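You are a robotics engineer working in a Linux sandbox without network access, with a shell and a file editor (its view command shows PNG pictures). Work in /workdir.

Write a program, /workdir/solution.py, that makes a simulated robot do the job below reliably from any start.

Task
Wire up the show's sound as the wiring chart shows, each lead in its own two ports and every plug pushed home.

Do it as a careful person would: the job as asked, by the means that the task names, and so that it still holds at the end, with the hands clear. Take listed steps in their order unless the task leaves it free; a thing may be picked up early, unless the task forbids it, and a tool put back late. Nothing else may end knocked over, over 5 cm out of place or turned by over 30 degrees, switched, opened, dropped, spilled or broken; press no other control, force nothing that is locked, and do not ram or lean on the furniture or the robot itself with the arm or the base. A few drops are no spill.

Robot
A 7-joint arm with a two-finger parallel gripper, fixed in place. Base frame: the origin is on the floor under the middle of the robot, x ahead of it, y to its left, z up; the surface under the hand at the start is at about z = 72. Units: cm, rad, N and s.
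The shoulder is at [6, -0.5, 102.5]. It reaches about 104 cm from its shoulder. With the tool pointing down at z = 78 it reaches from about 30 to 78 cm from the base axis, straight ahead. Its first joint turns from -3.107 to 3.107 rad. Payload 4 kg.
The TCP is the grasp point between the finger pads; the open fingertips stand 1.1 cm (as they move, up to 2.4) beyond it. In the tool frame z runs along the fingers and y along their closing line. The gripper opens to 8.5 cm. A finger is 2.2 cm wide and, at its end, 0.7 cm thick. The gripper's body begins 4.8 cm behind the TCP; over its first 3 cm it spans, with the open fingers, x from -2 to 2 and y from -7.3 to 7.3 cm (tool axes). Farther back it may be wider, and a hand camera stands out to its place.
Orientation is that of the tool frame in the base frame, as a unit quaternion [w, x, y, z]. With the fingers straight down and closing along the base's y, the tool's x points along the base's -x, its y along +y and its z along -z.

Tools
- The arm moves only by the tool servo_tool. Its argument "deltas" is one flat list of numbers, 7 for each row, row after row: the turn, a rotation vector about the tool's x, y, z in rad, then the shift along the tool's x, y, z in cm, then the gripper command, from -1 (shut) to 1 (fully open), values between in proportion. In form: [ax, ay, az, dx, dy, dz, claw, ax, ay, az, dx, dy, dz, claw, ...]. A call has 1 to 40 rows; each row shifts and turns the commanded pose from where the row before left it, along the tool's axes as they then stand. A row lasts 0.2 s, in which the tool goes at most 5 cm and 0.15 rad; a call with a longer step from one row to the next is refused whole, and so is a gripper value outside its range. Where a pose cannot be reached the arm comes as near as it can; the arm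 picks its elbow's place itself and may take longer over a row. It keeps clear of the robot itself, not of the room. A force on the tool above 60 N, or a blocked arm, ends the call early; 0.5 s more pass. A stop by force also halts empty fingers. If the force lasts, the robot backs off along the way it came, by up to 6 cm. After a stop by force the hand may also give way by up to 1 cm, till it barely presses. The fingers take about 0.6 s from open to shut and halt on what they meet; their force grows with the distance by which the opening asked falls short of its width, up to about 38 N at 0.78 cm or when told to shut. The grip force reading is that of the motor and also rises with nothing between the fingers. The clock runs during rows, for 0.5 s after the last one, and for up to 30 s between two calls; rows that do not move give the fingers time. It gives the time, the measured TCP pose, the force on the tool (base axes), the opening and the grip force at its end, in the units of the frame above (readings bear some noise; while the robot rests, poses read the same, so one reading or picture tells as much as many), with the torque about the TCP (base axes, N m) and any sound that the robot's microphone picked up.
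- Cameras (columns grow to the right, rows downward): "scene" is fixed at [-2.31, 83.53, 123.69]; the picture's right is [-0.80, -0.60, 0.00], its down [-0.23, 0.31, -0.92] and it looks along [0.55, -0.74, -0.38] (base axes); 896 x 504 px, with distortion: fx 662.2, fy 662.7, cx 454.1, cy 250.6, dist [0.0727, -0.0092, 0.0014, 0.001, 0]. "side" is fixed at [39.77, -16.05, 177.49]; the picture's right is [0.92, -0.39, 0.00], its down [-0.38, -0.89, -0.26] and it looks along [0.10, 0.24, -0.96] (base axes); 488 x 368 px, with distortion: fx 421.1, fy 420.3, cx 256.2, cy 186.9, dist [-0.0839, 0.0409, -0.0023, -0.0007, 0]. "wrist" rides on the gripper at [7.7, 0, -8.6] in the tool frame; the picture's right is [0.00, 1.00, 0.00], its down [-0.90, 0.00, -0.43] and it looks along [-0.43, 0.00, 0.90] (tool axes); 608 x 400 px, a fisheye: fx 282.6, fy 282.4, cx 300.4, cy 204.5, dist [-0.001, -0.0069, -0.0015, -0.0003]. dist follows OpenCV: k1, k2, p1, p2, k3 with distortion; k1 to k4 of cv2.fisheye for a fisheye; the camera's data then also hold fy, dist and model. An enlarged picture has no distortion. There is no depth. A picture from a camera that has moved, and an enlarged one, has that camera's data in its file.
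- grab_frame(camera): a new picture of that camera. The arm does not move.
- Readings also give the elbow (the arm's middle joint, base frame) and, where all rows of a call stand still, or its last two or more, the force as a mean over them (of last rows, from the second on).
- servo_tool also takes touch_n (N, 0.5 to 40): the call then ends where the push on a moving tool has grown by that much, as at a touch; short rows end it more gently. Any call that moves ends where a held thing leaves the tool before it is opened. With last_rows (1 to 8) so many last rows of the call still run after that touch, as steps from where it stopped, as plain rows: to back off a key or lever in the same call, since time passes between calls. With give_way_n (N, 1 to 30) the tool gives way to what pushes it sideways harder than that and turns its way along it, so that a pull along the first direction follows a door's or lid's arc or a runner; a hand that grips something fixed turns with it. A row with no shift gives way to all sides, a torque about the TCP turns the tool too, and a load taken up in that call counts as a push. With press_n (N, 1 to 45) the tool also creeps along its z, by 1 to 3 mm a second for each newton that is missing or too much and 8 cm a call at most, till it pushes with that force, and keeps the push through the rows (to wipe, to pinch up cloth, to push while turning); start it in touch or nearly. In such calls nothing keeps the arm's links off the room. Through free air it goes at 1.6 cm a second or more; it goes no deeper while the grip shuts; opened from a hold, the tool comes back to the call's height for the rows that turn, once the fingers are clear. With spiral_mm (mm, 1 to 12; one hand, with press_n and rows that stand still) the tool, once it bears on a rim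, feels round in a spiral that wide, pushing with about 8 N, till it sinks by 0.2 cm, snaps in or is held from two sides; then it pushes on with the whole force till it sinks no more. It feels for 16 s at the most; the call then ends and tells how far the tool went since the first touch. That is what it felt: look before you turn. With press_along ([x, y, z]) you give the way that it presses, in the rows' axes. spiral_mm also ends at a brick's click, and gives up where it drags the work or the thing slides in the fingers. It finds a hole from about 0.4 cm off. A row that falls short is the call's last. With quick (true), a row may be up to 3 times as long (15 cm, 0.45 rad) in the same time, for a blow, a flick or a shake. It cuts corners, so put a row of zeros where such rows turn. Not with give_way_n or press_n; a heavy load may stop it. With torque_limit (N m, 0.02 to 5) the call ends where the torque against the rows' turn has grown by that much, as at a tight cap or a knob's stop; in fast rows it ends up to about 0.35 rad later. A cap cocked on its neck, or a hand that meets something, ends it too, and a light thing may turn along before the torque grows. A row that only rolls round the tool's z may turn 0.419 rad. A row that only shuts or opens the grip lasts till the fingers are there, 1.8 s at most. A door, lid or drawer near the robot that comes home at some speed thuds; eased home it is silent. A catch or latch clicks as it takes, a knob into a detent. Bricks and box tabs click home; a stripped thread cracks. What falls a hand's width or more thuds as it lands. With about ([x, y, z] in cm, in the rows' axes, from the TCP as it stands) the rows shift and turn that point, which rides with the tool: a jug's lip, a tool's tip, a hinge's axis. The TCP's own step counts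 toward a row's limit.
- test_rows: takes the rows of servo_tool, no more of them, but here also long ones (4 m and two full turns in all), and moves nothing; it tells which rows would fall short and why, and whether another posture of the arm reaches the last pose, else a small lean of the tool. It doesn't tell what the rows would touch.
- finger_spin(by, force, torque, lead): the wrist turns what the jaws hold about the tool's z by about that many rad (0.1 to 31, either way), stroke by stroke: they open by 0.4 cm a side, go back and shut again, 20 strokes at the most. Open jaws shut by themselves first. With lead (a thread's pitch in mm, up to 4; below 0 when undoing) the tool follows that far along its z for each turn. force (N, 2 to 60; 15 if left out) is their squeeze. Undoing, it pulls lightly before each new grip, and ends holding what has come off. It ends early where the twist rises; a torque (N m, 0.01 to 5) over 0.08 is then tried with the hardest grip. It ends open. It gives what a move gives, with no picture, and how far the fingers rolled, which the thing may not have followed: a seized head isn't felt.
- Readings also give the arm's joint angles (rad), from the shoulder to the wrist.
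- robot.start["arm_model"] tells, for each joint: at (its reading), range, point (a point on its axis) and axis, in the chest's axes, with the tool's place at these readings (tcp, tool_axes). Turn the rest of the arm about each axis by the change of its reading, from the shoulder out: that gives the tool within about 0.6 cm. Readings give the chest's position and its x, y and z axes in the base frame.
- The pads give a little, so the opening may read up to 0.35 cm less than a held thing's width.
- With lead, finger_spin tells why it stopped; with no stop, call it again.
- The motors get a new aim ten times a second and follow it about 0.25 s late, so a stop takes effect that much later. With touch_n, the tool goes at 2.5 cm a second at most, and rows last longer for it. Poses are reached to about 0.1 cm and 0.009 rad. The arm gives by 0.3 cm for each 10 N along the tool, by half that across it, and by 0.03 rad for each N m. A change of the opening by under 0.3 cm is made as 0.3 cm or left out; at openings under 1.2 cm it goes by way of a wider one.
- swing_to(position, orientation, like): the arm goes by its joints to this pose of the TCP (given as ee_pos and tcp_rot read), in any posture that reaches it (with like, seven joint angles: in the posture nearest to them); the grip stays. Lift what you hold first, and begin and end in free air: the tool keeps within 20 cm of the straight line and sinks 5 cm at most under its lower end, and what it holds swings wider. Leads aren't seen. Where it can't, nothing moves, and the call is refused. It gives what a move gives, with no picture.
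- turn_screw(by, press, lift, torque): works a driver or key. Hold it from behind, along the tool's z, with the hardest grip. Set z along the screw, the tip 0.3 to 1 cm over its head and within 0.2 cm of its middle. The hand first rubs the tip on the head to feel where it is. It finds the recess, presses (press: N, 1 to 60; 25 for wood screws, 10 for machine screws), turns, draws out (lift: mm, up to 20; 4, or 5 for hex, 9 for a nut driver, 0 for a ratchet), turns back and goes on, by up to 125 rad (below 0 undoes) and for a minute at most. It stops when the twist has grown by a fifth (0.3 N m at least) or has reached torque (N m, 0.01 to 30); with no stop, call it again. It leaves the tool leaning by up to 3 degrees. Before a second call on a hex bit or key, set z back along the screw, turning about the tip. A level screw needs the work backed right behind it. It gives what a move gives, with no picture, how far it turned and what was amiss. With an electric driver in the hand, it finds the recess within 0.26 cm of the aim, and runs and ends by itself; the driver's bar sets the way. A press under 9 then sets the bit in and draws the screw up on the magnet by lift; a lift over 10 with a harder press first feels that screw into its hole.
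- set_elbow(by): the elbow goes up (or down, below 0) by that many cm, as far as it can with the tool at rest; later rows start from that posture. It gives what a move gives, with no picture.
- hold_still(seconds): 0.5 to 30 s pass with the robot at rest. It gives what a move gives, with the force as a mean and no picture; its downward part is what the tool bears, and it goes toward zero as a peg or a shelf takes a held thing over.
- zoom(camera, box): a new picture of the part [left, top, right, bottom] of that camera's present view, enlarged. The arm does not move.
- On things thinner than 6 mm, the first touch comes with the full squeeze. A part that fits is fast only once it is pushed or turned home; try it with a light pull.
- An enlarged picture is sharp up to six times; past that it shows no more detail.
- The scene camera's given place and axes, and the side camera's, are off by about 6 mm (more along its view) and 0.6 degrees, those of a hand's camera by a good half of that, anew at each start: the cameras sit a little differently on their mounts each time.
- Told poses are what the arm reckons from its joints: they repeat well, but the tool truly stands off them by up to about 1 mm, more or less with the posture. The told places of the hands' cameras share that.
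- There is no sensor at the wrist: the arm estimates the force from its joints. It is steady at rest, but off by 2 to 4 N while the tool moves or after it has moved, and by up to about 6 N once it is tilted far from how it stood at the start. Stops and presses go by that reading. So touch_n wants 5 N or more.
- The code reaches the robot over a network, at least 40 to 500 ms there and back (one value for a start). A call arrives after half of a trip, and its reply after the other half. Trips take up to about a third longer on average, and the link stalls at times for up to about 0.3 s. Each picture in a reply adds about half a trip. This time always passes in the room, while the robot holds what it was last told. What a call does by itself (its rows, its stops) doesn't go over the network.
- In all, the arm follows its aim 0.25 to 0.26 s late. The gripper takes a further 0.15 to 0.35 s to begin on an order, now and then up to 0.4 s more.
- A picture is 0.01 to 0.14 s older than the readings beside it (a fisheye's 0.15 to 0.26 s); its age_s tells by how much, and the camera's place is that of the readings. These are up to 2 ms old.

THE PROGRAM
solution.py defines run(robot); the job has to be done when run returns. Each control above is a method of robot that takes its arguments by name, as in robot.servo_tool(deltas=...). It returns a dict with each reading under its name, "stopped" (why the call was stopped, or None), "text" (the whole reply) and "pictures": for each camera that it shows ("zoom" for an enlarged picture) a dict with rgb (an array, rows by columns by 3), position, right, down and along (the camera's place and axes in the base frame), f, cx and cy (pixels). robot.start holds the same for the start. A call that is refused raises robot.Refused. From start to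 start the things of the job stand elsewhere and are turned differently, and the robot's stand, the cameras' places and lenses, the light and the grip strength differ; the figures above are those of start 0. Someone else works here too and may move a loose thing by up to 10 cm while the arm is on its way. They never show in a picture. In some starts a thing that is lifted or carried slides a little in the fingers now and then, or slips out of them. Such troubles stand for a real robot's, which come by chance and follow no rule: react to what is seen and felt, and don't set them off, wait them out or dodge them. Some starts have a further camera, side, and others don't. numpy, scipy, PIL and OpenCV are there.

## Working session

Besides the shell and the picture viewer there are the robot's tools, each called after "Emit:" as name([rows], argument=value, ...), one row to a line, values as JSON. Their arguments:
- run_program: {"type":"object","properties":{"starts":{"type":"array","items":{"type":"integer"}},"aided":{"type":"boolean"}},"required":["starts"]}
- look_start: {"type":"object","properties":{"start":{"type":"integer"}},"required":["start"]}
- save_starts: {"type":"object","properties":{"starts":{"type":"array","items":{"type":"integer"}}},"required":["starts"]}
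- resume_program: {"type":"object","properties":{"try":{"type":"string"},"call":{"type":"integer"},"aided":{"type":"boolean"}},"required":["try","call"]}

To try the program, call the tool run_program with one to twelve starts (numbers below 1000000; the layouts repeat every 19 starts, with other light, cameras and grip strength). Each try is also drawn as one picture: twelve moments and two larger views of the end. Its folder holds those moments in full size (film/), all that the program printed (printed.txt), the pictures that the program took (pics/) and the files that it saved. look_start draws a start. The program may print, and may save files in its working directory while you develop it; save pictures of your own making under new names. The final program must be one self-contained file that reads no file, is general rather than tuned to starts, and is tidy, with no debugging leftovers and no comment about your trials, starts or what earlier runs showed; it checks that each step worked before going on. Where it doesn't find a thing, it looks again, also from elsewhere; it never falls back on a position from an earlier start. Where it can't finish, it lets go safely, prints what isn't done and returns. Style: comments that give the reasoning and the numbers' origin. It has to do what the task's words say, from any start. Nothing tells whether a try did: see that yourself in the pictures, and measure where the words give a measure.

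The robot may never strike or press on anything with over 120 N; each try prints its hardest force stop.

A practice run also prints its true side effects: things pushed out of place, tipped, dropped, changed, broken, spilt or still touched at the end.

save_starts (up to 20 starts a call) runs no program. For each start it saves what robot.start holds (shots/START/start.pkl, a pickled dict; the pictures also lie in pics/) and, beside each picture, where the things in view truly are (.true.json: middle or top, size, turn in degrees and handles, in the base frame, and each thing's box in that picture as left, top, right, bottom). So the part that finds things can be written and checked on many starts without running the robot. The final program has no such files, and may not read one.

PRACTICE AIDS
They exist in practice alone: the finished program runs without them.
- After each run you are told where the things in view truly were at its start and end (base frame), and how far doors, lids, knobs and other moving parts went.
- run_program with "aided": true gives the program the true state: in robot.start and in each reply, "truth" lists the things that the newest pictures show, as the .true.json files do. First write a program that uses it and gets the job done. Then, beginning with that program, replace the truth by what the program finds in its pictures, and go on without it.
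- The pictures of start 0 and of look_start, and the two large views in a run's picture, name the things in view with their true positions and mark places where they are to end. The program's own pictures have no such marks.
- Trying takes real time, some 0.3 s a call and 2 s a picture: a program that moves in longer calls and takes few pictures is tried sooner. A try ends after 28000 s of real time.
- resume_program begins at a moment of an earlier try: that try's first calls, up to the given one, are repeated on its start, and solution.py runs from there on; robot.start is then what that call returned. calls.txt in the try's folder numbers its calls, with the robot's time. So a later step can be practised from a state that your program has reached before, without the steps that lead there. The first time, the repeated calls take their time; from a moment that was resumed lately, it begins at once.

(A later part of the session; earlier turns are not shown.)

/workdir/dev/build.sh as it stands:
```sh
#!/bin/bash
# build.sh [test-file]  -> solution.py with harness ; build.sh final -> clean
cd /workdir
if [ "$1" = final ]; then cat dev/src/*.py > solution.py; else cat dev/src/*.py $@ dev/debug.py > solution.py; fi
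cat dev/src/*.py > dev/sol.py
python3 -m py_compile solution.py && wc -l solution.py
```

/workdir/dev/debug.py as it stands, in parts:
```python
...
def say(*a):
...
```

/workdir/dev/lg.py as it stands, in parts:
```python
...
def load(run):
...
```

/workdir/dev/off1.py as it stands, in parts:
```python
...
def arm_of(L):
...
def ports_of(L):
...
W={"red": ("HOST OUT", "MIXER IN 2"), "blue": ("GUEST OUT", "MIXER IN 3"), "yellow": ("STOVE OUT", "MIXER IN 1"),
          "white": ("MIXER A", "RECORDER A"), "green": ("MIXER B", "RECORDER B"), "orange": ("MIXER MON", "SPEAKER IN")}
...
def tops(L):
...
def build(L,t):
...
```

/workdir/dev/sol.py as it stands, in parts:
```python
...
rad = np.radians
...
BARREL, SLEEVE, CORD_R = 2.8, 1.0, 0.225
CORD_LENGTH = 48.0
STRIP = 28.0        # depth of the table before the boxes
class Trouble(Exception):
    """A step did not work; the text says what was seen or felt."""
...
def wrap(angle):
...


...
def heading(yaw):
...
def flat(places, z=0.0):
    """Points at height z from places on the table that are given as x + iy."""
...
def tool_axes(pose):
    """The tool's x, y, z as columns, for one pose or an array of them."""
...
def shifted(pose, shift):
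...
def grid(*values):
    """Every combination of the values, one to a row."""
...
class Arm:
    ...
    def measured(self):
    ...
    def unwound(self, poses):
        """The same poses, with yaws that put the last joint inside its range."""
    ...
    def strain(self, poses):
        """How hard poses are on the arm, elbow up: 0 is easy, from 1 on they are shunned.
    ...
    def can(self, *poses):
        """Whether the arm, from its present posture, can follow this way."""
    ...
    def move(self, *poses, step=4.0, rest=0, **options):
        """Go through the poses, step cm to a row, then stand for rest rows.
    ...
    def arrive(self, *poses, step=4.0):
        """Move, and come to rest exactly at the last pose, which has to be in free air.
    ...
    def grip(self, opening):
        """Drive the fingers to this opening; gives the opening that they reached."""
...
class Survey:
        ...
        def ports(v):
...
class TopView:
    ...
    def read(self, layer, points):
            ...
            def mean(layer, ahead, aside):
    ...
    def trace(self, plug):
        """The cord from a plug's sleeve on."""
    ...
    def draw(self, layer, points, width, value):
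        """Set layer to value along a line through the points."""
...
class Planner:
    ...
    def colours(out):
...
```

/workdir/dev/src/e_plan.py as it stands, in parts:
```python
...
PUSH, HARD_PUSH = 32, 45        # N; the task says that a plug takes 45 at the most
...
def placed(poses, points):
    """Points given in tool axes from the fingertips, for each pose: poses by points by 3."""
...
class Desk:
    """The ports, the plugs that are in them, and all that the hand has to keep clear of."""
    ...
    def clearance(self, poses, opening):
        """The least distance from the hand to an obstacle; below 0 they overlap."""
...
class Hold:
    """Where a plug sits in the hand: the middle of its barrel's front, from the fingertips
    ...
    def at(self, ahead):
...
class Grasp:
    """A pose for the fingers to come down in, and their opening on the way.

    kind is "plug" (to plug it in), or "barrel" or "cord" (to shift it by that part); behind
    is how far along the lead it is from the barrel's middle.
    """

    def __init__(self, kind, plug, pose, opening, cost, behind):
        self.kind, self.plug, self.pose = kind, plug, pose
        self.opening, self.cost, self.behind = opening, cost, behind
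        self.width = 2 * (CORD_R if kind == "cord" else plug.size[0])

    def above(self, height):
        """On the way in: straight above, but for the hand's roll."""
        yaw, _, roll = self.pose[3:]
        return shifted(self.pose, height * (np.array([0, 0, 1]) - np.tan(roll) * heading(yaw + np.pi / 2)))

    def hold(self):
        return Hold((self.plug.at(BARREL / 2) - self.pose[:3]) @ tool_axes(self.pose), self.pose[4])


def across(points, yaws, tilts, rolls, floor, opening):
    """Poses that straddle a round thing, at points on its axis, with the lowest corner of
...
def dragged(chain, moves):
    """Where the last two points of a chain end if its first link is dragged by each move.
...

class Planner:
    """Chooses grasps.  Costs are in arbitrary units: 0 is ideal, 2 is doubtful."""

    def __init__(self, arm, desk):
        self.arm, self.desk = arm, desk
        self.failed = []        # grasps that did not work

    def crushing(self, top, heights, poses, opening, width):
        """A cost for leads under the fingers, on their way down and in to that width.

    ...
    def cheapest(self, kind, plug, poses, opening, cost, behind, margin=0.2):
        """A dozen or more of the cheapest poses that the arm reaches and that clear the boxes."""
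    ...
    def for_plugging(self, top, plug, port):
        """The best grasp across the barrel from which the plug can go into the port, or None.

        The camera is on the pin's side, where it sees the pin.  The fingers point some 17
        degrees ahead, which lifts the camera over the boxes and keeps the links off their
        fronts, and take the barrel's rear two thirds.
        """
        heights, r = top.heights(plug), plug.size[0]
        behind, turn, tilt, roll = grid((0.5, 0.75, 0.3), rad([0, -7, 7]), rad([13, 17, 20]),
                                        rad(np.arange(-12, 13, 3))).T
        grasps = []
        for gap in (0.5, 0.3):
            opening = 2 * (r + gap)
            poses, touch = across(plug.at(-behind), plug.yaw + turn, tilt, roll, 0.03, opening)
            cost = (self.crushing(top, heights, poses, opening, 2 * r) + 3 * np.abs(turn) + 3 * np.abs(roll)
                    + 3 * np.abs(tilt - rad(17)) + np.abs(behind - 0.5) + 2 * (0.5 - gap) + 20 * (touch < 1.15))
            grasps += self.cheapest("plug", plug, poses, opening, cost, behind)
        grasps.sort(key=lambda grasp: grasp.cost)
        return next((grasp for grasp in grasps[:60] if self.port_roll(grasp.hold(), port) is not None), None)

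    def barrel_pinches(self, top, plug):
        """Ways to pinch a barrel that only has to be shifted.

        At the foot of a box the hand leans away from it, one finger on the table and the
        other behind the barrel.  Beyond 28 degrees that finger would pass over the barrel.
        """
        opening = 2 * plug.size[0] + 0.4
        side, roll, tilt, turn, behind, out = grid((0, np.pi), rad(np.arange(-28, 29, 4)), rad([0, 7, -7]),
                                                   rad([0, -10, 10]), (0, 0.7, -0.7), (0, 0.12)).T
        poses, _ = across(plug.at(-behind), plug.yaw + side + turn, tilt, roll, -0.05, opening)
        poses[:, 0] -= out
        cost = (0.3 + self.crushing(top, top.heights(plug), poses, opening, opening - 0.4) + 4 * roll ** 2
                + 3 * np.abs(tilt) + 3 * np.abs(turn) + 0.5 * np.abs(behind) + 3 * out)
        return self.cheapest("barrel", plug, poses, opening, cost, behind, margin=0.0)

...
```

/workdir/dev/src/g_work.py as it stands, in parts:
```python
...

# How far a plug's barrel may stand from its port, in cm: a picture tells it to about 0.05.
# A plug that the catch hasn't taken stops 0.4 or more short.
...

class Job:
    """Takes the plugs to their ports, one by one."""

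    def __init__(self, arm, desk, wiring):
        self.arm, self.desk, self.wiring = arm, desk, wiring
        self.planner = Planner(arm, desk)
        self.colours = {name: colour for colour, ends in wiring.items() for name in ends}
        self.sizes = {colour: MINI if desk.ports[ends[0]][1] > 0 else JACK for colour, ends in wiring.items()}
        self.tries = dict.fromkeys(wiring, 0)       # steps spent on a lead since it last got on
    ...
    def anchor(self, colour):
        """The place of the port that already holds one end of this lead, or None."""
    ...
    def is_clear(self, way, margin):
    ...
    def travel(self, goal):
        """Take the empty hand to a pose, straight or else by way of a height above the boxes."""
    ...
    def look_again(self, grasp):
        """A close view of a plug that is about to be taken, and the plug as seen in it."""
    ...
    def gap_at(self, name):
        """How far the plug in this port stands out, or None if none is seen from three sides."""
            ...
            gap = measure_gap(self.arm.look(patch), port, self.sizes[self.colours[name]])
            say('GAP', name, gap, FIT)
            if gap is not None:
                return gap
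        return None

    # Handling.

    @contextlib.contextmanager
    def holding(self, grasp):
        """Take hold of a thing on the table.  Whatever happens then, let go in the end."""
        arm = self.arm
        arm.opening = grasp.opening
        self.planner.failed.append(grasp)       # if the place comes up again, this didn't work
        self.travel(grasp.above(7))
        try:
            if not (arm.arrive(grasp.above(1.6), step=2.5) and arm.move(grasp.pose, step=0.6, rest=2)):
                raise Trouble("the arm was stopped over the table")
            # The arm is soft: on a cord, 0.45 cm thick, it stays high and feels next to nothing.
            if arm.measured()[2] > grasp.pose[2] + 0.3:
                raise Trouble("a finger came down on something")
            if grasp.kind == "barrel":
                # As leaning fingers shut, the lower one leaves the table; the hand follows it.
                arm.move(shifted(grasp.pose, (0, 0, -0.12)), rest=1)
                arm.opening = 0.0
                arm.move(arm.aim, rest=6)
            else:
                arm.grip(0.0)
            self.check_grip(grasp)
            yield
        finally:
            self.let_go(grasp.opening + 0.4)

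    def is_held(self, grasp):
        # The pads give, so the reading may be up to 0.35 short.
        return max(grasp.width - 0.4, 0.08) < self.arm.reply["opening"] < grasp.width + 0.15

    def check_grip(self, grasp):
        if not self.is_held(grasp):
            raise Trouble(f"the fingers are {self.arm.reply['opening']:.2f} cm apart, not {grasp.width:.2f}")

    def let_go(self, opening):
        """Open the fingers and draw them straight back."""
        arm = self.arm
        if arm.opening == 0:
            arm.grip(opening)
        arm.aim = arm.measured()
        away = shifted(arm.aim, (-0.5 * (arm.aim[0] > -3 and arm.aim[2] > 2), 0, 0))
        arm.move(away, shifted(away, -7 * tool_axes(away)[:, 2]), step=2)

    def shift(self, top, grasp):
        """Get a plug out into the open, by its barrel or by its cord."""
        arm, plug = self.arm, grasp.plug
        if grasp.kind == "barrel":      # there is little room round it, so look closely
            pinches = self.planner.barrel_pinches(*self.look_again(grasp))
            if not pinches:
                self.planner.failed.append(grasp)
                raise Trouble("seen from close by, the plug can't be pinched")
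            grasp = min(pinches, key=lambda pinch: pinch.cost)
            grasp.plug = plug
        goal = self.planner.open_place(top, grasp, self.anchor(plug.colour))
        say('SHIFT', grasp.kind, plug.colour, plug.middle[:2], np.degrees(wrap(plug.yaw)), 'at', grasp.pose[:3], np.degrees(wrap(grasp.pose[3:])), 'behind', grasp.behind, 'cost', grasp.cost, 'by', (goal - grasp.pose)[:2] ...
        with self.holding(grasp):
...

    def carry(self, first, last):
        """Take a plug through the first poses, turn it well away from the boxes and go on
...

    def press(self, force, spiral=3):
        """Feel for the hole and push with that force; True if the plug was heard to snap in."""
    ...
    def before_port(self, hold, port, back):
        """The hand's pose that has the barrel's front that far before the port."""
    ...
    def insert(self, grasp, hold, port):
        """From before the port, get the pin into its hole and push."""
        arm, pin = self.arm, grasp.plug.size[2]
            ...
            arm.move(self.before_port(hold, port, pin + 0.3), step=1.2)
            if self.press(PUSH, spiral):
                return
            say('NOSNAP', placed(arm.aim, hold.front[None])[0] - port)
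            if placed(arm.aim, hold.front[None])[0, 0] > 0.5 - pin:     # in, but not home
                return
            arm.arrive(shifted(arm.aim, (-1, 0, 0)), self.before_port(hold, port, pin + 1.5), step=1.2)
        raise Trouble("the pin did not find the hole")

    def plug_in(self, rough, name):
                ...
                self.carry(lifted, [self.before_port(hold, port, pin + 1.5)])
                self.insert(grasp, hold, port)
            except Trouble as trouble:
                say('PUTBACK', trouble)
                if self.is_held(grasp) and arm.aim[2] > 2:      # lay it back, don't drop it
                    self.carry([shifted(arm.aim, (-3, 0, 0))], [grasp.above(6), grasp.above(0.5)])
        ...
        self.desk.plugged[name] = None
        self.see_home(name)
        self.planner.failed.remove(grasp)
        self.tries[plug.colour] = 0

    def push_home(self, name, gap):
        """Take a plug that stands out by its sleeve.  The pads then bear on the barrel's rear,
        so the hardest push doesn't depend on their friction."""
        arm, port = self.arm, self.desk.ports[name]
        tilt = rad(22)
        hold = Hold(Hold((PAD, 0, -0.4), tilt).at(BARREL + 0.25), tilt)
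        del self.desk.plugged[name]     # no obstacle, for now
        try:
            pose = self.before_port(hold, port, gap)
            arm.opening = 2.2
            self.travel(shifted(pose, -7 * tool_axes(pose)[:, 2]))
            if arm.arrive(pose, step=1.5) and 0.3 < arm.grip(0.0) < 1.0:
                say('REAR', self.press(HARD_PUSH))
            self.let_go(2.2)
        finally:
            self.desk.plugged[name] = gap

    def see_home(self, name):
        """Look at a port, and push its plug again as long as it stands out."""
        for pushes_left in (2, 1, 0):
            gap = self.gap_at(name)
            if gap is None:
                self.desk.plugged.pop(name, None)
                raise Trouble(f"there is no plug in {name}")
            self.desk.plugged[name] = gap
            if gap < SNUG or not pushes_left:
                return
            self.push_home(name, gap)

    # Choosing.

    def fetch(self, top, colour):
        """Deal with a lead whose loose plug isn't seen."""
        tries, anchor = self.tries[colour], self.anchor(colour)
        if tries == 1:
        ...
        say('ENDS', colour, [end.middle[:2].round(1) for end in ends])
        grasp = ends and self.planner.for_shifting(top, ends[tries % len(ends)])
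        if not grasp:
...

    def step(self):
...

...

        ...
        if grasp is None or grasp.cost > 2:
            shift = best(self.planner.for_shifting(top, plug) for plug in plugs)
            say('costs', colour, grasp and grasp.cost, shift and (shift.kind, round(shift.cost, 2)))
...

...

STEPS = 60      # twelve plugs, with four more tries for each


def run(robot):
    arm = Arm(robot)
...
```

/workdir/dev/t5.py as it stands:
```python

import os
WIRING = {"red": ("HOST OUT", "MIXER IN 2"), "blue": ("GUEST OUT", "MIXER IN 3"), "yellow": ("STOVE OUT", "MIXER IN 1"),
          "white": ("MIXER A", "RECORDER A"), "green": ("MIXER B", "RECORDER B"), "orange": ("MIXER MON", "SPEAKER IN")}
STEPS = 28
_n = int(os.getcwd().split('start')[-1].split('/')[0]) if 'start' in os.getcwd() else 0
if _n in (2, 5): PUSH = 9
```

```bash
cd /workdir; python3 - <<'E'
p='dev/src/e_plan.py';s=open(p).read()
s=s.replace('''    kind is "plug" (to plug it in), or "barrel" or "cord" (to shift it by that part); behind
    is how far along the lead it is from the barrel's middle.
''','''    kind is "plug" (to plug it in), or "barrel" or "cord" (to shift it by that part, to the
    pose goal); behind is how far along the lead it is from the barrel's middle.
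''')
s=s.replace("        self.width = 2 * (CORD_R if kind == \"cord\" else plug.size[0])\n","        self.goal = None\n")
s=s.replace('''            cost = (self.crushing(top, heights, poses, opening, 2 * r) + 3 * np.abs(turn) + 3 * np.abs(roll)
                    + 3 * np.abs(tilt - rad(17)) + np.abs(behind - 0.5) + 2 * (0.5 - gap) + 20 * (touch < 1.15))
''','''            # On too short a line of touch the plug pitches or is squeezed out.
            cost = (self.crushing(top, heights, poses, opening, 2 * r) + 3 * np.abs(turn) + 2 * np.abs(roll)
                    + 3 * np.abs(tilt - rad(17)) + np.abs(behind - 0.5) + 2 * (0.5 - gap)
                    + 2 * np.maximum(1.7 - touch, 0) + 20 * (touch < 1.2))
''')
a=s.index("    def barrel_pinches(")
s=s[:a]+'''    def barrel_pinch(self, top, plug):
        """The best way to pinch a barrel that only has to be shifted, or None.

        The hand may lean away from a box, or to keep one finger above a cord.  Beyond 24
        degrees that finger would hardly get behind the barrel.
        """
        opening = 2 * plug.size[0] + 0.4
        side, roll, tilt, turn, behind = grid((0, np.pi), rad(np.arange(-24, 25, 4)), rad([0, 7, -7]),
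                                              rad([0, -10, 10]), (0, 0.7, -0.7)).T
        poses, _ = across(plug.at(-behind), plug.yaw + side + turn, tilt, roll, -0.05, opening)
        cost = (0.4 + self.crushing(top, top.heights(plug), poses, opening, opening - 0.4) + 8 * roll ** 2
                + 3 * np.abs(tilt) + 3 * np.abs(turn) + 0.5 * np.abs(behind))
        return least_cost(self.cheapest("barrel", plug, poses, opening, cost, behind, margin=0.05))

    def cord_press(self, top, plug, cord, stretch):
        """The best way to set the shut fingertips on a stretch of the cord, or None.

        The cord clings to them more than to the table, so it can be slid even from the foot
        of a box, where no finger fits behind it.  The nearer the plug, the better it follows.
        """
        stretch = range(stretch[0], min(stretch[1], len(cord) - 2))
        if not stretch:
            return None
        i, turn, aside, tilt = grid(stretch, rad(np.arange(0, 360, 22.5)), (0, -1, 1), rad([0, 5, -5])).T
        i = i.astype(int)
        yaws = np.angle((cord[i - 2] - cord[i + 2]) @ [1, 1j, 0])
        aside *= 0.3 + 0.3 * np.abs(np.sin(turn))       # the cord stays 0.45 inside the tips' edge
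        tips = cord[i] + aside[:, None] * heading(yaws + np.pi / 2) + (0, 0, 0.05)
        poses = np.column_stack([tips, yaws + turn, tilt, np.zeros(len(i))])
        others = top.heights()
        top.draw(others, cord, 0.9, 0)
        under = top.read(others, placed(poses, grid(np.linspace(-1.2, 1.2, 7), np.linspace(-1.1, 1.1, 7), [0])))
        own = top.read(top.layers[plug.colour], cord[i[:, None] + np.arange(-2, 3)]).mean(1)
        behind = BARREL / 2 + SLEEVE + 0.5 * i
        cost = (0.4 + 20 * under.mean(1) + 4 * (1 - own) + 0.08 * behind + 0.4 * np.abs(aside) + 5 * np.abs(tilt)
                + np.maximum(2 - STRIP - poses[:, 0], 0))
        return least_cost(self.cheapest("cord", plug, poses, 0.0, cost, behind, margin=0.05))

    def for_shifting(self, top, plug, anchor):
        """The best way to get a plug into the open, or None.

        anchor is the port that holds the lead's other end, or None.  Only the plug's own
        half of the cord counts: the other may arch up to that port.
        """
        cord = top.trace(plug)
        grasps = [self.cord_press(top, plug, cord, stretch) for stretch in ((3, 9), (9, 25), (25, 50))]
        grasps = list(filter(None, grasps + [plug.score and self.barrel_pinch(top, plug)]))
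        for grasp in grasps:
            self.set_goal(top, cord, grasp, anchor)
        return least_cost(grasps)

    def set_goal(self, top, cord, grasp, anchor):
        """Find the pose to which the hand should take a lead so that its plug lies free."""
        plug = grasp.plug
        turns = rad(np.arange(-90, 91, 15)) if grasp.kind == "barrel" else [0]
        dx, dy, turn = grid(np.arange(-15, 16, 1.0), np.arange(-15, 16, 1.0), turns).T
        moves = dx + 1j * dy
        poses = grasp.pose + np.column_stack([dx, dy, turn]) @ np.eye(6)[[0, 1, 3]]
        # The cord is stiff.  It springs back from a short move or a sharp turn, and a long
        # move drags the rest of it about.
        cost = 0.1 * np.abs(moves) + 0.8 * np.abs(turn) + 50 * (np.abs(moves) < 3.5)
        pointing, middles = np.exp(1j * (plug.yaw + turn)), plug.middle @ [1, 1j, 0] + moves
        held = int(2 * max(grasp.behind - BARREL / 2 - SLEEVE, 0))
        if grasp.behind > 7:
            # From here on the plug trails.  Links of 4 cm stand for the cord's stiffness;
            # it can't be pushed.
            chain = np.r_[cord[np.linspace(held, 0, held // 8 + 2).astype(int)], plug.at([BARREL / 2])] @ [1, 1j, 0]
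            rears, fronts = dragged(chain, moves)
            pointing = np.exp(1j * np.angle(fronts - rears))
            middles = fronts - BARREL / 2 * pointing
            cost += 0.5 * np.maximum((moves * np.exp(-1j * np.angle(chain[1] - chain[0]))).real, 0)

        heights = top.heights(plug)
        top.draw(heights, cord[:held + 16], 0.9, 0)
        room = cv2.distanceTransform((heights == 0).astype(np.uint8), cv2.DIST_L2, 3) * top.CELL
        # A later grasp needs 2.3 cm beside the barrel, and a little more for a miss.
        for along, wanted in ((-1.4, 3.0), (0.5, 3.0), (3.0, 1.2)):
            cost += np.maximum(wanted - top.read(room, flat(middles + along * pointing)), 0)
        if grasp.kind == "cord":        # what lies in the way is swept along
            for start, end in ((plug.middle, middles), (grasp.pose[:3], poses[:, :2] @ [1, 1j])):
                way = np.linspace(start @ [1, 1j, 0], end, 16)[3:]
                cost += 0.8 * (top.read(room, flat(way)) < 0.6).any(0)
        later = np.column_stack([flat(middles), np.angle(pointing), np.outer(np.ones(len(moves)), (rad(17), 0))])
        cost += 2 * self.arm.strain(later) ** 2 + 2 * self.arm.strain(poses) ** 2
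        # The open hand needs 7.5 cm before the boxes.  A plug that isn't seen may hang well
        # below the table's edge.
        from_edge = 6 if plug.score else 14
        cost += 1.5 * np.maximum(middles.real + 7.5, 0) + np.maximum(from_edge - STRIP - middles.real, 0)
        cost += 5 * np.maximum(3 - STRIP - poses[:, 0], 0)
        cost += 50 * (np.abs(self.arm.unwound(poses)[:, 3] - poses[:, 3]) > 1)
        if anchor is not None:
            cost += np.maximum(np.linalg.norm(poses[:, :3] - anchor, axis=1) + grasp.behind - CORD_LENGTH, 0)
        best = np.argsort(cost)[:300]
        cost[best] += 50 * (self.desk.clearance(poses[best], 2.2) < 0.5)
        i = best[cost[best].argmin()]
        grasp.goal, grasp.cost = poses[i], grasp.cost + min(0.4 * cost[i], 10)
'''
s=s.replace('''class Planner:
''','''def least_cost(grasps):
    return min(filter(None, grasps), key=lambda grasp: grasp.cost, default=None)


class Planner:
''')
open(p,'w').write(s)

p='dev/src/g_work.py';s=open(p).read()
a=s.index("# How far a plug's barrel may");b=s.index("class Job")
s=s[:a]+'''# How far a barrel may seem to stand from its port, in cm.  A picture tells it to about 0.1;
# a plug that the catch hasn't taken stops 0.3 or more short.
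HOME = 0.2
STEPS = 60      # twelve plugs, with four more tries for each


'''+s[b:]
s=s.replace('''STEPS = 60      # twelve plugs, with four more tries for each


def run(''','''def run(''')
a=s.index("    @contextlib.contextmanager");b=s.index("    def carry(")
s=s[:a]+'''    @contextlib.contextmanager
    def holding(self, grasp):
        """Take hold of a thing on the table.  Whatever happens then, let go in the end."""
        arm = self.arm
        arm.opening = grasp.opening
        self.planner.failed.append(grasp)       # if the place comes up again, this didn't work
        self.travel(grasp.above(7))
        try:
            if not (arm.arrive(grasp.above(1.6), step=2.5) and arm.move(grasp.pose, step=0.6, rest=2)):
                raise Trouble("the arm was stopped over the table")
            # The arm is soft: on a cord, 0.45 cm thick, it stays high and feels next to nothing.
            if arm.measured()[2] > grasp.pose[2] + 0.3:
                raise Trouble("a finger came down on something")
            if grasp.kind == "plug":
                arm.grip(0.0)
            else:
                # A little lower still.  That puts some 5 N on a cord, and keeps leaning fingers
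                # on the table as they shut.
                arm.move(shifted(grasp.pose, (0, 0, -0.12)), rest=1)
                if grasp.kind == "barrel":
                    arm.opening = 0.0
                    arm.move(arm.aim, rest=6)
            if grasp.kind != "cord":
                self.check_grip(grasp.plug.size)
            yield
        finally:
            self.let_go(grasp.opening and grasp.opening + 0.4)

    def is_held(self, size):
        # The pads give, so the reading may be up to 0.35 short.
        return -0.35 < self.arm.reply["opening"] - 2 * size[0] < 0.15

    def check_grip(self, size):
        if not self.is_held(size):
            raise Trouble(f"the fingers are {self.arm.reply['opening']:.2f} cm apart, not {2 * size[0]:.2f}")

    def let_go(self, opening):
        """Open the fingers, if they are shut on something, and draw them straight back."""
        arm = self.arm
        if arm.opening == 0 < opening:
            arm.grip(opening)
        arm.aim = arm.measured()
        away = shifted(arm.aim, (-0.5 * (arm.aim[0] > -3 and arm.aim[2] > 2), 0, 0))
        arm.move(away, shifted(away, -7 * tool_axes(away)[:, 2]), step=2)

    def shift(self, top, grasp):
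        """Get a plug out into the open, by its barrel or by its cord."""
        arm, plug = self.arm, grasp.plug
        if grasp.kind == "barrel":      # there is little room round it, so look closely
            rough, grasp = grasp, self.planner.barrel_pinch(*self.look_again(grasp))
            if grasp is None:
                self.planner.failed.append(rough)
                raise Trouble("seen from close by, the plug can't be pinched")
            grasp.plug = plug
            self.planner.set_goal(top, top.trace(plug), grasp, self.anchor(plug.colour))
            # Just over the other leads.
            way = [grasp.above(1.4), shifted(grasp.goal, (0, 0, 1.4)), shifted(grasp.goal, (0, 0, 0.2))]
        else:
            way = [shifted(grasp.goal, (0, 0, -0.12))]
        say('SHIFT', grasp.kind, plug.colour, plug.middle[:2], np.degrees(wrap(plug.yaw)), 'at', grasp.pose[:3], np.degrees(wrap(grasp.pose[3:])), 'behind', grasp.behind, 'cost', grasp.cost, 'by', (grasp.goal - grasp.pose)[:2], np.degrees(grasp.goal[3] - grasp.pose[3]))
        with self.holding(grasp):
            if not (self.is_clear(way, 0.3) and arm.can(*way)):
                raise Trouble("no way to an open place was found")
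            arm.move(*way, step=0.6, touch_n=15)        # a snag stops the hand before it can tear

'''+s[b:]
s=s.replace("            self.check_grip(grasp)\n            ends","            self.check_grip(size)\n            ends")
s=s.replace("if self.is_held(grasp) and","if self.is_held(plug.size) and")
s=s.replace('''        """From before the port, get the pin into its hole and push."""''','''        """From before the port, get the pin into its hole and push; True if it snapped in."""''')
s=s.replace('''            if self.press(PUSH, spiral):
                return
''','''            if self.press(PUSH, spiral):
                return True
''').replace('''# in, but not home
                return
''','''# in, but not home
                return False
''')
s=s.replace("                self.insert(grasp, hold, port)\n","                snapped = self.insert(grasp, hold, port)\n")
s=s.replace("        self.see_home(name)\n        self.planner.failed.remove","        self.see_home(name, HOME if snapped else 0)\n        self.planner.failed.remove")
a=s.index("    def push_home(");b=s.index("    # Choosing.")
s=s[:a]+'''    def push_home(self, name, gap):
        """Take a plug that stands out of its port again, and push it as hard as a plug needs.

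        The hand starts with more tilt, as it sags more.
        """
        arm, tilt = self.arm, rad(23)
        hold = Hold(Hold((0, 0, -0.45), tilt).at(BARREL / 2 + 0.7), tilt)
        del self.desk.plugged[name]     # no obstacle, for now
        try:
            pose = self.before_port(hold, self.desk.ports[name], gap)
            arm.opening = 2.4
            self.travel(shifted(pose, -7 * tool_axes(pose)[:, 2]))
            if arm.arrive(pose, step=1.5):
                arm.grip(0.0)
                if self.is_held(self.sizes[self.colours[name]]):
                    say('AGAIN', self.press(HARD_PUSH))
            self.let_go(2.4)
        finally:
            self.desk.plugged[name] = gap

    def see_home(self, name, allowed=HOME):
        """Look at a port, and push its plug again as long as it stands out farther than allowed."""
        for pushes_left in (2, 1, 0):
            gap = self.gap_at(name)
            if gap is None:
                self.desk.plugged.pop(name, None)
                raise Trouble(f"there is no plug in {name}")
            self.desk.plugged[name] = gap
            if gap < allowed or not pushes_left:
                return
            self.push_home(name, gap)
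            allowed = HOME

'''+s[b:]
s=s.replace("self.planner.for_shifting(top, ends[tries % len(ends)])","self.planner.for_shifting(top, ends[tries % len(ends)], anchor)")
s=s.replace("self.planner.for_shifting(top, plug) for plug","self.planner.for_shifting(top, plug, self.anchor(colour)) for plug")
open(p,'w').write(s)
E
dev/build.sh dev/t5.py
cat > dev/off3.py <<'E'
from off1 import *
for a in sys.argv[1:]:
    r,n=a.split(':');L=load('runs/0%s_start%s'%tuple(r.split('s')));arm=arm_of(L);desk=Desk(ports_of(L));P=Planner(arm,desk)
    t=[t for t in tops(L) if t[0]<=int(n) and len(t[1])>1][-1];desk.plugged=t[2];top=build(L,t);out=[];t1=time.time()
    for p in top.plugs:
        op=[n for n in W[p.colour] if n not in t[2]];an=[desk.ports[n] for n in W[p.colour] if n in t[2]]
        g=P.for_plugging(top,p,desk.ports[max(op,key=lambda n:abs(desk.ports[n][1]))])
        if g is None or g.cost>2:
            s=P.for_shifting(top,p,an[0] if an else None);o=s and s.goal-s.pose
            out.append('%s(%.1f,%.0f) d%s %s'%(p.colour[0],p.middle[0],np.degrees(wrap(p.yaw)),g and round(g.cost,1),s and '%s c%.1f b%.1f r%.0f >%.0f,%.0f,%.0f'%(s.kind[0],s.cost,s.behind,np.degrees(s.pose[5]),o[0],o[1],np.degrees(o[3]))))
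    print(a,'%.1fs'%(time.time()-t1),' | '.join(out))
E
python3 dev/off3.py 16s9:90 16s1:525 16s1:573 16s0:87 16s0:268 16s0:513 16s11:350 16s3:120 16s3:676 16s1:60
```

```text
1731 solution.py
16s9:90 1.3s y(-3.2,-114) dNone c c1.8 b3.9 r0 >-5,-6,0 | g(-1.3,81) dNone c c1.5 b6.4 r0 >-7,3,0
16s1:525 1.0s r(-16.2,-101) dNone c c3.1 b5.9 r0 >-3,-7,0 | r(-17.5,-103) dNone c c2.8 b3.9 r0 >-2,-8,0
16s1:573 0.8s r(-18.2,-113) dNone b c1.6 b0.0 r-12 >-2,3,90 | r(-15.8,-104) d12.4 b c1.7 b0.0 r12 >-2,-7,45
16s0:87 1.1s y(-2.1,-69) dNone c c1.4 b3.9 r0 >-6,-8,0 | g(-1.8,76) dNone c c1.0 b3.9 r0 >-6,0,0
16s0:268 1.5s r(-17.5,-106) dNone c c1.7 b6.9 r0 >8,-15,0 | r(-16.0,-97) d14.5 c c1.1 b5.4 r0 >2,-3,0 | y(-1.5,-71) dNone c c1.0 b3.9 r0 >-6,3,0
16s0:513 0.9s r(-17.7,-67) dNone c c0.9 b3.9 r0 >4,-3,0 | r(-19.2,-56) d11.4 c c1.0 b3.9 r0 >4,-7,0
16s11:350 1.1s o(-12.3,78) dNone c c1.1 b6.4 r0 >3,-2,0 | o(-14.0,75) d14.4 c c1.7 b4.9 r0 >6,0,0
16s3:120 1.1s y(-5.7,-108) d2.7 b c1.0 b0.0 r-8 >-3,2,45 | y(-2.0,-102) dNone b c3.6 b-0.7 r-24 >-7,4,30
16s3:676 0.1s 
16s1:60 1.9s r(-15.8,-118) dNone c c2.6 b3.9 r0 >5,-11,0 | r(-13.9,-129) dNone c c2.7 b4.9 r0 >0,-4,0 | y(-2.9,-68) dNone c c1.7 b3.9 r0 >-6,-5,0 | g(-1.7,79) dNone c c2.1 b4.9 r0 >-6,14,0
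```

```bash
cd /workdir; sed -i 's/STEPS = 28/STEPS = 34/; s/if _n in (2, 5): PUSH = 9/if _n == 5: PUSH = 9/' dev/t5.py; dev/build.sh dev/t5.py
```

```text
1731 solution.py
```

Emit:
run_program(starts=[4,5,6,7,8,10,12,13])

```text
start 4: the program ran to its end; ended at 916 s after 599 calls; force stops 0; side effects: none; picture: runs/018_start4/film.png
truly, at the start (base frame, cm): red lead middle [53.0, -37.8, 72.4]; red plug middle [38.8, -34.0, 72.6], turned -51.0 degrees; red plug middle [37.9, -37.7, 72.6], turned 72.0 degrees; blue lead middle [60.3, -21.2, 72.3]; blue plug middle [45.5, -24.4, 72.6], turned 101.0 degrees; blue plug middle [46.8, -28.0, 72.6], turned 63.0 degrees; yellow lead middle [66.2, -32.8, 72.3]; yellow plug middle [51.2, -34.9, 72.6], turned -74.0 degrees; yellow plug middle [52.2, -38.5, 72.6], turned 62.0 degrees; white lead middle [19.3, -24.0, 72.3]; white plug middle [34.2, -20.0, 72.7], turned 99.0 degrees; white plug middle [35.3, -23.6, 72.7], turned -69.0 degrees; green lead middle [10.7, -38.4, 72.4]; green plug middle [26.6, -38.5, 72.7], turned 91.0 degrees; green plug middle [26.0, -41.9, 72.7], turned 84.0 degrees; orange lead middle [7.1, -35.9, 72.7]
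truly, at the end (base frame, cm): red lead middle [61.1, -37.2, 74.1]; red plug middle [75.5, -42.3, 76.0], turned 0.0 degrees; red plug middle [46.9, -42.3, 76.0], turned 0.0 degrees; blue lead middle [55.1, -30.2, 74.3]; blue plug middle [67.5, -42.3, 76.0], turned 179.0 degrees; blue plug middle [42.5, -42.3, 76.0], turned 2.0 degrees; yellow lead middle [57.1, -28.3, 73.7]; yellow plug middle [59.5, -42.3, 76.0], turned 179.0 degrees; yellow plug middle [51.3, -42.3, 76.0], turned 1.0 degrees; white lead middle [17.8, -26.4, 73.1]; white plug middle [19.2, -43.1, 76.0], turned -177.0 degrees; white plug middle [34.7, -23.8, 72.7], turned 98.0 degrees; green lead middle [15.4, -36.3, 74.0]; green plug middle [14.4, -43.1, 76.0], turned -1.0 degrees; green plug middle [32.1, -43.1, 76.0], turned -176.0 degrees; orange lead middle [10.1, -36.9, 74.8]
Not done: the white plug is not in MIXER A.

start 5: the program ran to its end; ended at 1159 s after 724 calls; force stops 0; side effects: none; picture: runs/018_start5/film.png
truly, at the start (base frame, cm): red lead middle [20.7, 48.4, 72.3]; red plug middle [32.6, 38.2, 72.6], turned 56.0 degrees; red plug middle [33.4, 41.5, 72.6], turned 66.0 degrees; blue lead middle [28.1, 38.2, 72.3]; blue plug middle [37.3, 30.4, 72.6], turned -174.0 degrees; blue plug middle [41.0, 31.3, 72.6], turned 177.0 degrees; yellow lead middle [34.9, 46.6, 72.3]; yellow plug middle [45.3, 35.9, 72.6], turned 71.0 degrees; yellow plug middle [47.7, 38.3, 72.6], turned -136.0 degrees; white lead middle [47.2, 7.4, 72.3]; white plug middle [36.3, 19.0, 72.7], turned -158.0 degrees; white plug middle [39.3, 21.2, 72.7], turned 43.0 degrees; green lead middle [65.1, 20.3, 72.3]; green plug middle [52.0, 28.5, 72.7], turned -127.0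 degrees; green plug middle [53.8, 31.8, 72.7], turned 64.0 degrees; orange lead middle [61.8, 11.4, 72.3]
truly, at the end (base frame, cm): red lead middle [28.4, 42.2, 73.4]; red plug middle [46.2, 41.8, 76.0], turned 142.0 degrees; red plug middle [26.0, 62.1, 76.0], turned -77.0 degrees; blue lead middle [32.2, 41.4, 74.3]; blue plug middle [31.7, 56.4, 76.0], turned 159.0 degrees; blue plug middle [49.3, 38.8, 76.0], turned 140.0 degrees; yellow lead middle [29.6, 50.0, 75.0]; yellow plug middle [37.3, 50.8, 76.0], turned 136.0 degrees; yellow plug middle [43.1, 45.0, 76.0], turned 136.0 degrees; white lead middle [50.3, 18.9, 73.9]; white plug middle [66.4, 22.8, 76.0], turned 123.0 degrees; white plug middle [54.2, 35.1, 76.0], turned -59.0 degrees; green lead middle [54.8, 15.6, 73.4]; green plug middle [69.8, 19.5, 76.0], turned 133.0 degrees; green plug middle [57.3, 32.0, 76.0], turned 96.0 degrees; orange lead middle [59.5, 11.3, 74.0]
All six leads are plugged in as the chart shows.

start 6: the program ran to its end; ended at 941 s after 562 calls; force stops 0; side effects: none; picture: runs/018_start6/film.png
truly, at the start (base frame, cm): red lead middle [58.6, -34.6, 72.3]; red plug middle [43.6, -35.4, 72.6], turned -81.0 degrees; red plug middle [44.1, -39.2, 72.6], turned -81.0 degrees; blue lead middle [73.5, -24.2, 72.3]; blue plug middle [59.1, -19.4, 72.6], turned 69.0 degrees; blue plug middle [58.4, -23.1, 72.6], turned 31.0 degrees; yellow lead middle [70.7, -34.0, 72.3]; yellow plug middle [55.6, -35.3, 72.6], turned -70.0 degrees; yellow plug middle [56.4, -39.0, 72.6], turned 65.0 degrees; white lead middle [11.8, -30.7, 72.5]; white plug middle [24.6, -21.3, 72.7], turned -67.0 degrees; white plug middle [27.1, -25.5, 72.7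], turned -62.0 degrees; green lead middle [13.5, -38.6, 72.3]; green plug middle [29.3, -36.8, 72.7], turned 63.0 degrees; green plug middle [29.3, -40.5, 72.7], turned -78.0 degrees; orange lead middle [23.0, -29.4, 72.3]
truly, at the end (base frame, cm): red lead middle [65.9, -31.9, 74.1]; red plug middle [80.5, -42.3, 76.0], turned 180.0 degrees; red plug middle [51.9, -42.3, 76.0], turned 178.0 degrees; blue lead middle [61.6, -29.6, 74.0]; blue plug middle [72.5, -42.3, 76.0], turned 179.0 degrees; blue plug middle [47.5, -42.3, 76.0], turned 4.0 degrees; yellow lead middle [62.2, -28.7, 74.0]; yellow plug middle [64.5, -42.3, 76.0], turned 6.0 degrees; yellow plug middle [56.3, -42.3, 76.0], turned 2.0 degrees; white lead middle [32.7, -28.0, 73.8]; white plug middle [41.5, -43.1, 76.0], turned -1.0 degrees; white plug middle [24.2, -43.1, 76.0], turned -1.0 degrees; green lead middle [21.5, -33.5, 74.1]; green plug middle [19.4, -43.1, 76.0], turned 0.0 degrees; green plug middle [37.1, -43.1, 76.0], turned -2.0 degrees; orange lead middle [19.9, -31.8, 73.5]
All six leads are plugged in as the chart shows.

start 7: the program ran to its end; ended at 807 s after 597 calls; force stops 0; side effects: none; picture: runs/018_start7/film.png
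truly, at the start (base frame, cm): red lead middle [64.3, -28.3, 72.3]; red plug middle [49.1, -28.2, 72.6], turned -38.0 degrees; red plug middle [49.6, -32.0, 72.6], turned 75.0 degrees; blue lead middle [77.1, -16.4, 71.8]; blue plug middle [62.8, -21.2, 72.6], turned 117.0 degrees; blue plug middle [64.5, -24.6, 72.6], turned 117.0 degrees; yellow lead middle [71.8, -34.5, 72.3]; yellow plug middle [56.8, -36.1, 72.6], turned -68.0 degrees; yellow plug middle [57.7, -39.8, 72.6], turned 69.0 degrees; white lead middle [21.7, -21.5, 72.5]; white plug middle [37.4, -18.2, 72.7], turned -82.0 degrees; white plug middle [37.4, -21.7, 72.7], turned -85.0 degrees; green lead middle [15.1, -41.1, 72.3]; green plug middle [29.9, -37.8, 72.7], turned 102.0 degrees; green plug middle [31.2, -41.4, 72.7], turned -66.0 degrees; orange lead middle [24.9, -25.0, 72.4]
truly, at the end (base frame, cm): red lead middle [66.1, -32.1, 73.7]; red plug middle [80.5, -42.3, 76.0], turned 180.0 degrees; red plug middle [51.9, -42.3, 76.0], turned 6.0 degrees; blue lead middle [60.1, -30.5, 73.9]; blue plug middle [72.5, -42.3, 76.0], turned -180.0 degrees; blue plug middle [47.5, -42.3, 76.0], turned 180.0 degrees; yellow lead middle [53.7, -34.2, 74.6]; yellow plug middle [64.5, -42.3, 76.0], turned 178.0 degrees; yellow plug middle [56.3, -42.3, 76.0], turned 149.0 degrees; white lead middle [29.7, -30.6, 74.1]; white plug middle [24.2, -43.1, 76.0], turned -1.0 degrees; white plug middle [41.5, -43.1, 76.0], turned -179.0 degrees; green lead middle [25.7, -30.3, 73.6]; green plug middle [19.4, -43.1, 76.0], turned -177.0 degrees; green plug middle [37.1, -43.1, 76.0], turned -175.0 degrees; orange lead middle [22.9, -31.3, 73.8]
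All six leads are plugged in as the chart shows.

start 8: the program ran to its end; ended at 742 s after 521 calls; force stops 0; side effects: none; picture: runs/018_start8/film.png
truly, at the start (base frame, cm): red lead middle [44.0, 62.0, 72.4]; red plug middle [38.7, 47.4, 72.6], turned -162.0 degrees; red plug middle [43.8, 47.1, 72.6], turned -87.0 degrees; blue lead middle [28.0, 60.9, 72.2]; blue plug middle [31.1, 46.0, 72.6], turned -161.0 degrees; blue plug middle [34.7, 47.3, 72.6], turned -161.0 degrees; yellow lead middle [42.5, 49.4, 72.3]; yellow plug middle [48.2, 35.3, 72.6], turned 33.0 degrees; yellow plug middle [51.4, 37.2, 72.6], turned 50.0 degrees; white lead middle [28.5, 12.7, 72.3]; white plug middle [30.4, 28.4, 72.7], turned 102.0 degrees; white plug middle [33.7, 27.7, 72.7], turned -8.0 degrees; green lead middle [45.5, -1.2, 72.3]; green plug middle [46.4, 14.7, 72.7], turned 145.0 degrees; green plug middle [50.1, 14.1, 72.7], turned 1.0 degrees; orange lead middle [36.7, 10.8, 72.3]
truly, at the end (base frame, cm): red lead middle [41.2, 51.3, 74.2]; red plug middle [52.3, 65.5, 76.0], turned -90.0 degrees; red plug middle [52.3, 36.9, 76.0], turned -91.0 degrees; blue lead middle [38.8, 45.2, 74.0]; blue plug middle [52.3, 32.5, 76.0], turned -91.0 degrees; blue plug middle [52.3, 57.5, 76.0], turned -90.0 degrees; yellow lead middle [39.4, 49.0, 73.5]; yellow plug middle [52.3, 49.5, 76.0], turned 97.0 degrees; yellow plug middle [52.3, 41.3, 76.0], turned -178.0 degrees; white lead middle [39.0, 18.1, 74.0]; white plug middle [53.1, 9.2, 76.0], turned -89.0 degrees; white plug middle [53.1, 26.5, 76.0], turned 90.0 degrees; green lead middle [40.6, 9.4, 73.7]; green plug middle [53.1, 4.4, 76.0], turned 60.0 degrees;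 green plug middle [53.1, 22.1, 76.0], turned -83.0 degrees; orange lead middle [40.1, 6.3, 73.8]
All six leads are plugged in as the chart shows.

start 10: the program ran to its end; ended at 1221 s after 841 calls; force stops 1, the hardest at 60 N; side effects: none; picture: runs/018_start10/film.png
truly, at the start (base frame, cm): red lead middle [64.2, -23.5, 72.3]; red plug middle [49.5, -27.2, 72.6], turned -59.0 degrees; red plug middle [50.9, -30.7, 72.6], turned 98.0 degrees; blue lead middle [56.5, -26.2, 72.6]; blue plug middle [41.9, -23.0, 72.6], turned 84.0 degrees; blue plug middle [41.7, -26.8, 72.6], turned -73.0 degrees; yellow lead middle [47.3, -35.5, 72.3]; yellow plug middle [32.3, -37.4, 72.6], turned -66.0 degrees; yellow plug middle [33.3, -41.1, 72.6], turned 67.0 degrees; white lead middle [13.3, -18.2, 72.3]; white plug middle [29.2, -19.6, 72.7], turned -99.0 degrees; white plug middle [28.4, -23.3, 72.7], turned -98.0 degrees; green lead middle [6.9, -39.1, 72.3]; green plug middle [22.5, -36.1, 72.7], turned 74.0 degrees; green plug middle [22.8, -39.9, 72.7], turned -77.0 degrees; orange lead middle [18.7, -31.7, 72.3]
truly, at the end (base frame, cm): red lead middle [56.1, -31.0, 74.2]; red plug middle [70.5, -42.3, 76.0], turned 1.0 degrees; red plug middle [41.9, -42.3, 76.0], turned 0.0 degrees; blue lead middle [51.9, -31.5, 74.6]; blue plug middle [62.5, -42.3, 76.0], turned 179.0 degrees; blue plug middle [37.5, -42.3, 76.0], turned 1.0 degrees; yellow lead middle [54.1, -34.0, 76.8]; yellow plug middle [54.5, -42.3, 76.0], turned 5.0 degrees; yellow plug middle [46.3, -42.3, 76.0], turned 5.0 degrees; white lead middle [22.6, -28.0, 73.8]; white plug middle [31.5, -43.1, 76.0], turned -179.0 degrees; white plug middle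 [14.2, -43.1, 76.0], turned -180.0 degrees; green lead middle [12.4, -32.9, 74.1]; green plug middle [9.4, -43.1, 76.0], turned -180.0 degrees; green plug middle [27.1, -43.1, 76.0], turned -178.0 degrees; orange lead middle [9.2, -32.5, 73.8]
All six leads are plugged in as the chart shows.

start 12: the program ran to its end; ended at 747 s after 511 calls; force stops 0; side effects: none; picture: runs/018_start12/film.png
truly, at the start (base frame, cm): red lead middle [71.3, -29.0, 72.3]; red plug middle [57.2, -34.6, 72.6], turned 81.0 degrees; red plug middle [59.0, -37.9, 72.6], turned 100.0 degrees; blue lead middle [56.3, -20.2, 70.6]; blue plug middle [41.6, -23.3, 72.6], turned 113.0 degrees; blue plug middle [43.3, -26.9, 72.6], turned 115.0 degrees; yellow lead middle [63.0, -45.7, 72.3]; yellow plug middle [49.3, -41.4, 72.6], turned -111.0 degrees; yellow plug middle [47.7, -44.9, 72.6], turned 54.0 degrees; white lead middle [12.2, -22.8, 72.3]; white plug middle [28.1, -23.6, 72.7], turned -94.0 degrees; white plug middle [27.5, -27.3, 72.7], turned -96.0 degrees; green lead middle [19.4, -43.2, 72.3]; green plug middle [35.3, -43.1, 72.7], turned 67.0 degrees; green plug middle [34.8, -46.8, 72.7], turned -90.0 degrees; orange lead middle [18.9, -31.6, 72.3]
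truly, at the end (base frame, cm): red lead middle [61.4, -34.3, 74.0]; red plug middle [46.9, -47.3, 76.0], turned 180.0 degrees; red plug middle [75.5, -47.3, 76.0], turned 180.0 degrees; blue lead middle [55.1, -35.0, 74.4]; blue plug middle [67.5, -47.3, 76.0], turned -180.0 degrees; blue plug middle [42.5, -47.3, 76.0], turned 0.0 degrees; yellow lead middle [53.5, -33.7, 73.5]; yellow plug middle [59.5, -47.3, 76.0], turned 3.0 degrees; yellow plug middle [51.3, -47.3, 76.0], turned 173.0 degrees; white lead middle [26.7, -33.9, 74.2]; white plug middle [19.2, -48.1, 76.0], turned -180.0 degrees; white plug middle [36.5, -48.1, 76.0], turned -180.0 degrees; green lead middle [23.5, -34.7, 74.2]; green plug middle [14.4, -48.1, 76.0], turned -1.0 degrees; green plug middle [32.1, -48.1, 76.0], turned -167.0 degrees; orange lead middle [17.1, -35.1, 74.2]
All six leads are plugged in as the chart shows.

start 13: the program ran to its end; ended at 718 s after 539 calls; force stops 0; side effects: none; picture: runs/018_start13/film.png
truly, at the start (base frame, cm): red lead middle [53.4, 57.2, 72.4]; red plug middle [44.5, 43.2, 72.6], turned 3.0 degrees; red plug middle [49.7, 44.8, 72.6], turned -124.0 degrees; blue lead middle [39.3, 53.8, 72.3]; blue plug middle [34.9, 39.3, 72.6], turned 161.0 degrees; blue plug middle [38.7, 38.7, 72.6], turned 123.0 degrees; yellow lead middle [55.1, 46.5, 72.4]; yellow plug middle [52.9, 31.7, 72.6], turned 173.0 degrees; yellow plug middle [56.6, 32.0, 72.6], turned -47.0 degrees; white lead middle [35.1, 3.1, 72.3]; white plug middle [33.2, 18.9, 72.7], turned 163.0 degrees; white plug middle [37.0, 18.9, 72.7], turned 6.0 degrees; green lead middle [54.5, -1.9, 72.3]; green plug middle [50.8, 13.1, 72.7], turned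 -175.0 degrees; green plug middle [54.5, 14.2, 72.7], turned 19.0 degrees; orange lead middle [51.2, 7.9, 72.3]
truly, at the end (base frame, cm): red lead middle [46.2, 46.2, 74.3]; red plug middle [57.3, 60.5, 76.0], turned -90.0 degrees; red plug middle [57.3, 31.9, 76.0], turned -90.0 degrees; blue lead middle [43.8, 40.3, 74.0]; blue plug middle [57.3, 27.5, 76.0], turned -90.0 degrees; blue plug middle [57.3, 52.5, 76.0], turned -138.0 degrees; yellow lead middle [43.9, 43.5, 73.6]; yellow plug middle [57.3, 44.4, 76.0], turned -82.0 degrees; yellow plug middle [57.3, 36.3, 76.0], turned 87.0 degrees; white lead middle [44.0, 12.8, 73.8]; white plug middle [58.1, 4.2, 76.0], turned -88.0 degrees; white plug middle [58.1, 21.5, 76.0], turned -57.0 degrees; green lead middle [46.3, 5.7, 74.2]; green plug middle [58.1, -0.6, 76.0], turned 89.0 degrees; green plug middle [58.1, 17.1, 76.0], turned 84.0 degrees; orange lead middle [50.9, -0.5, 73.5]
All six leads are plugged in as the chart shows.
```

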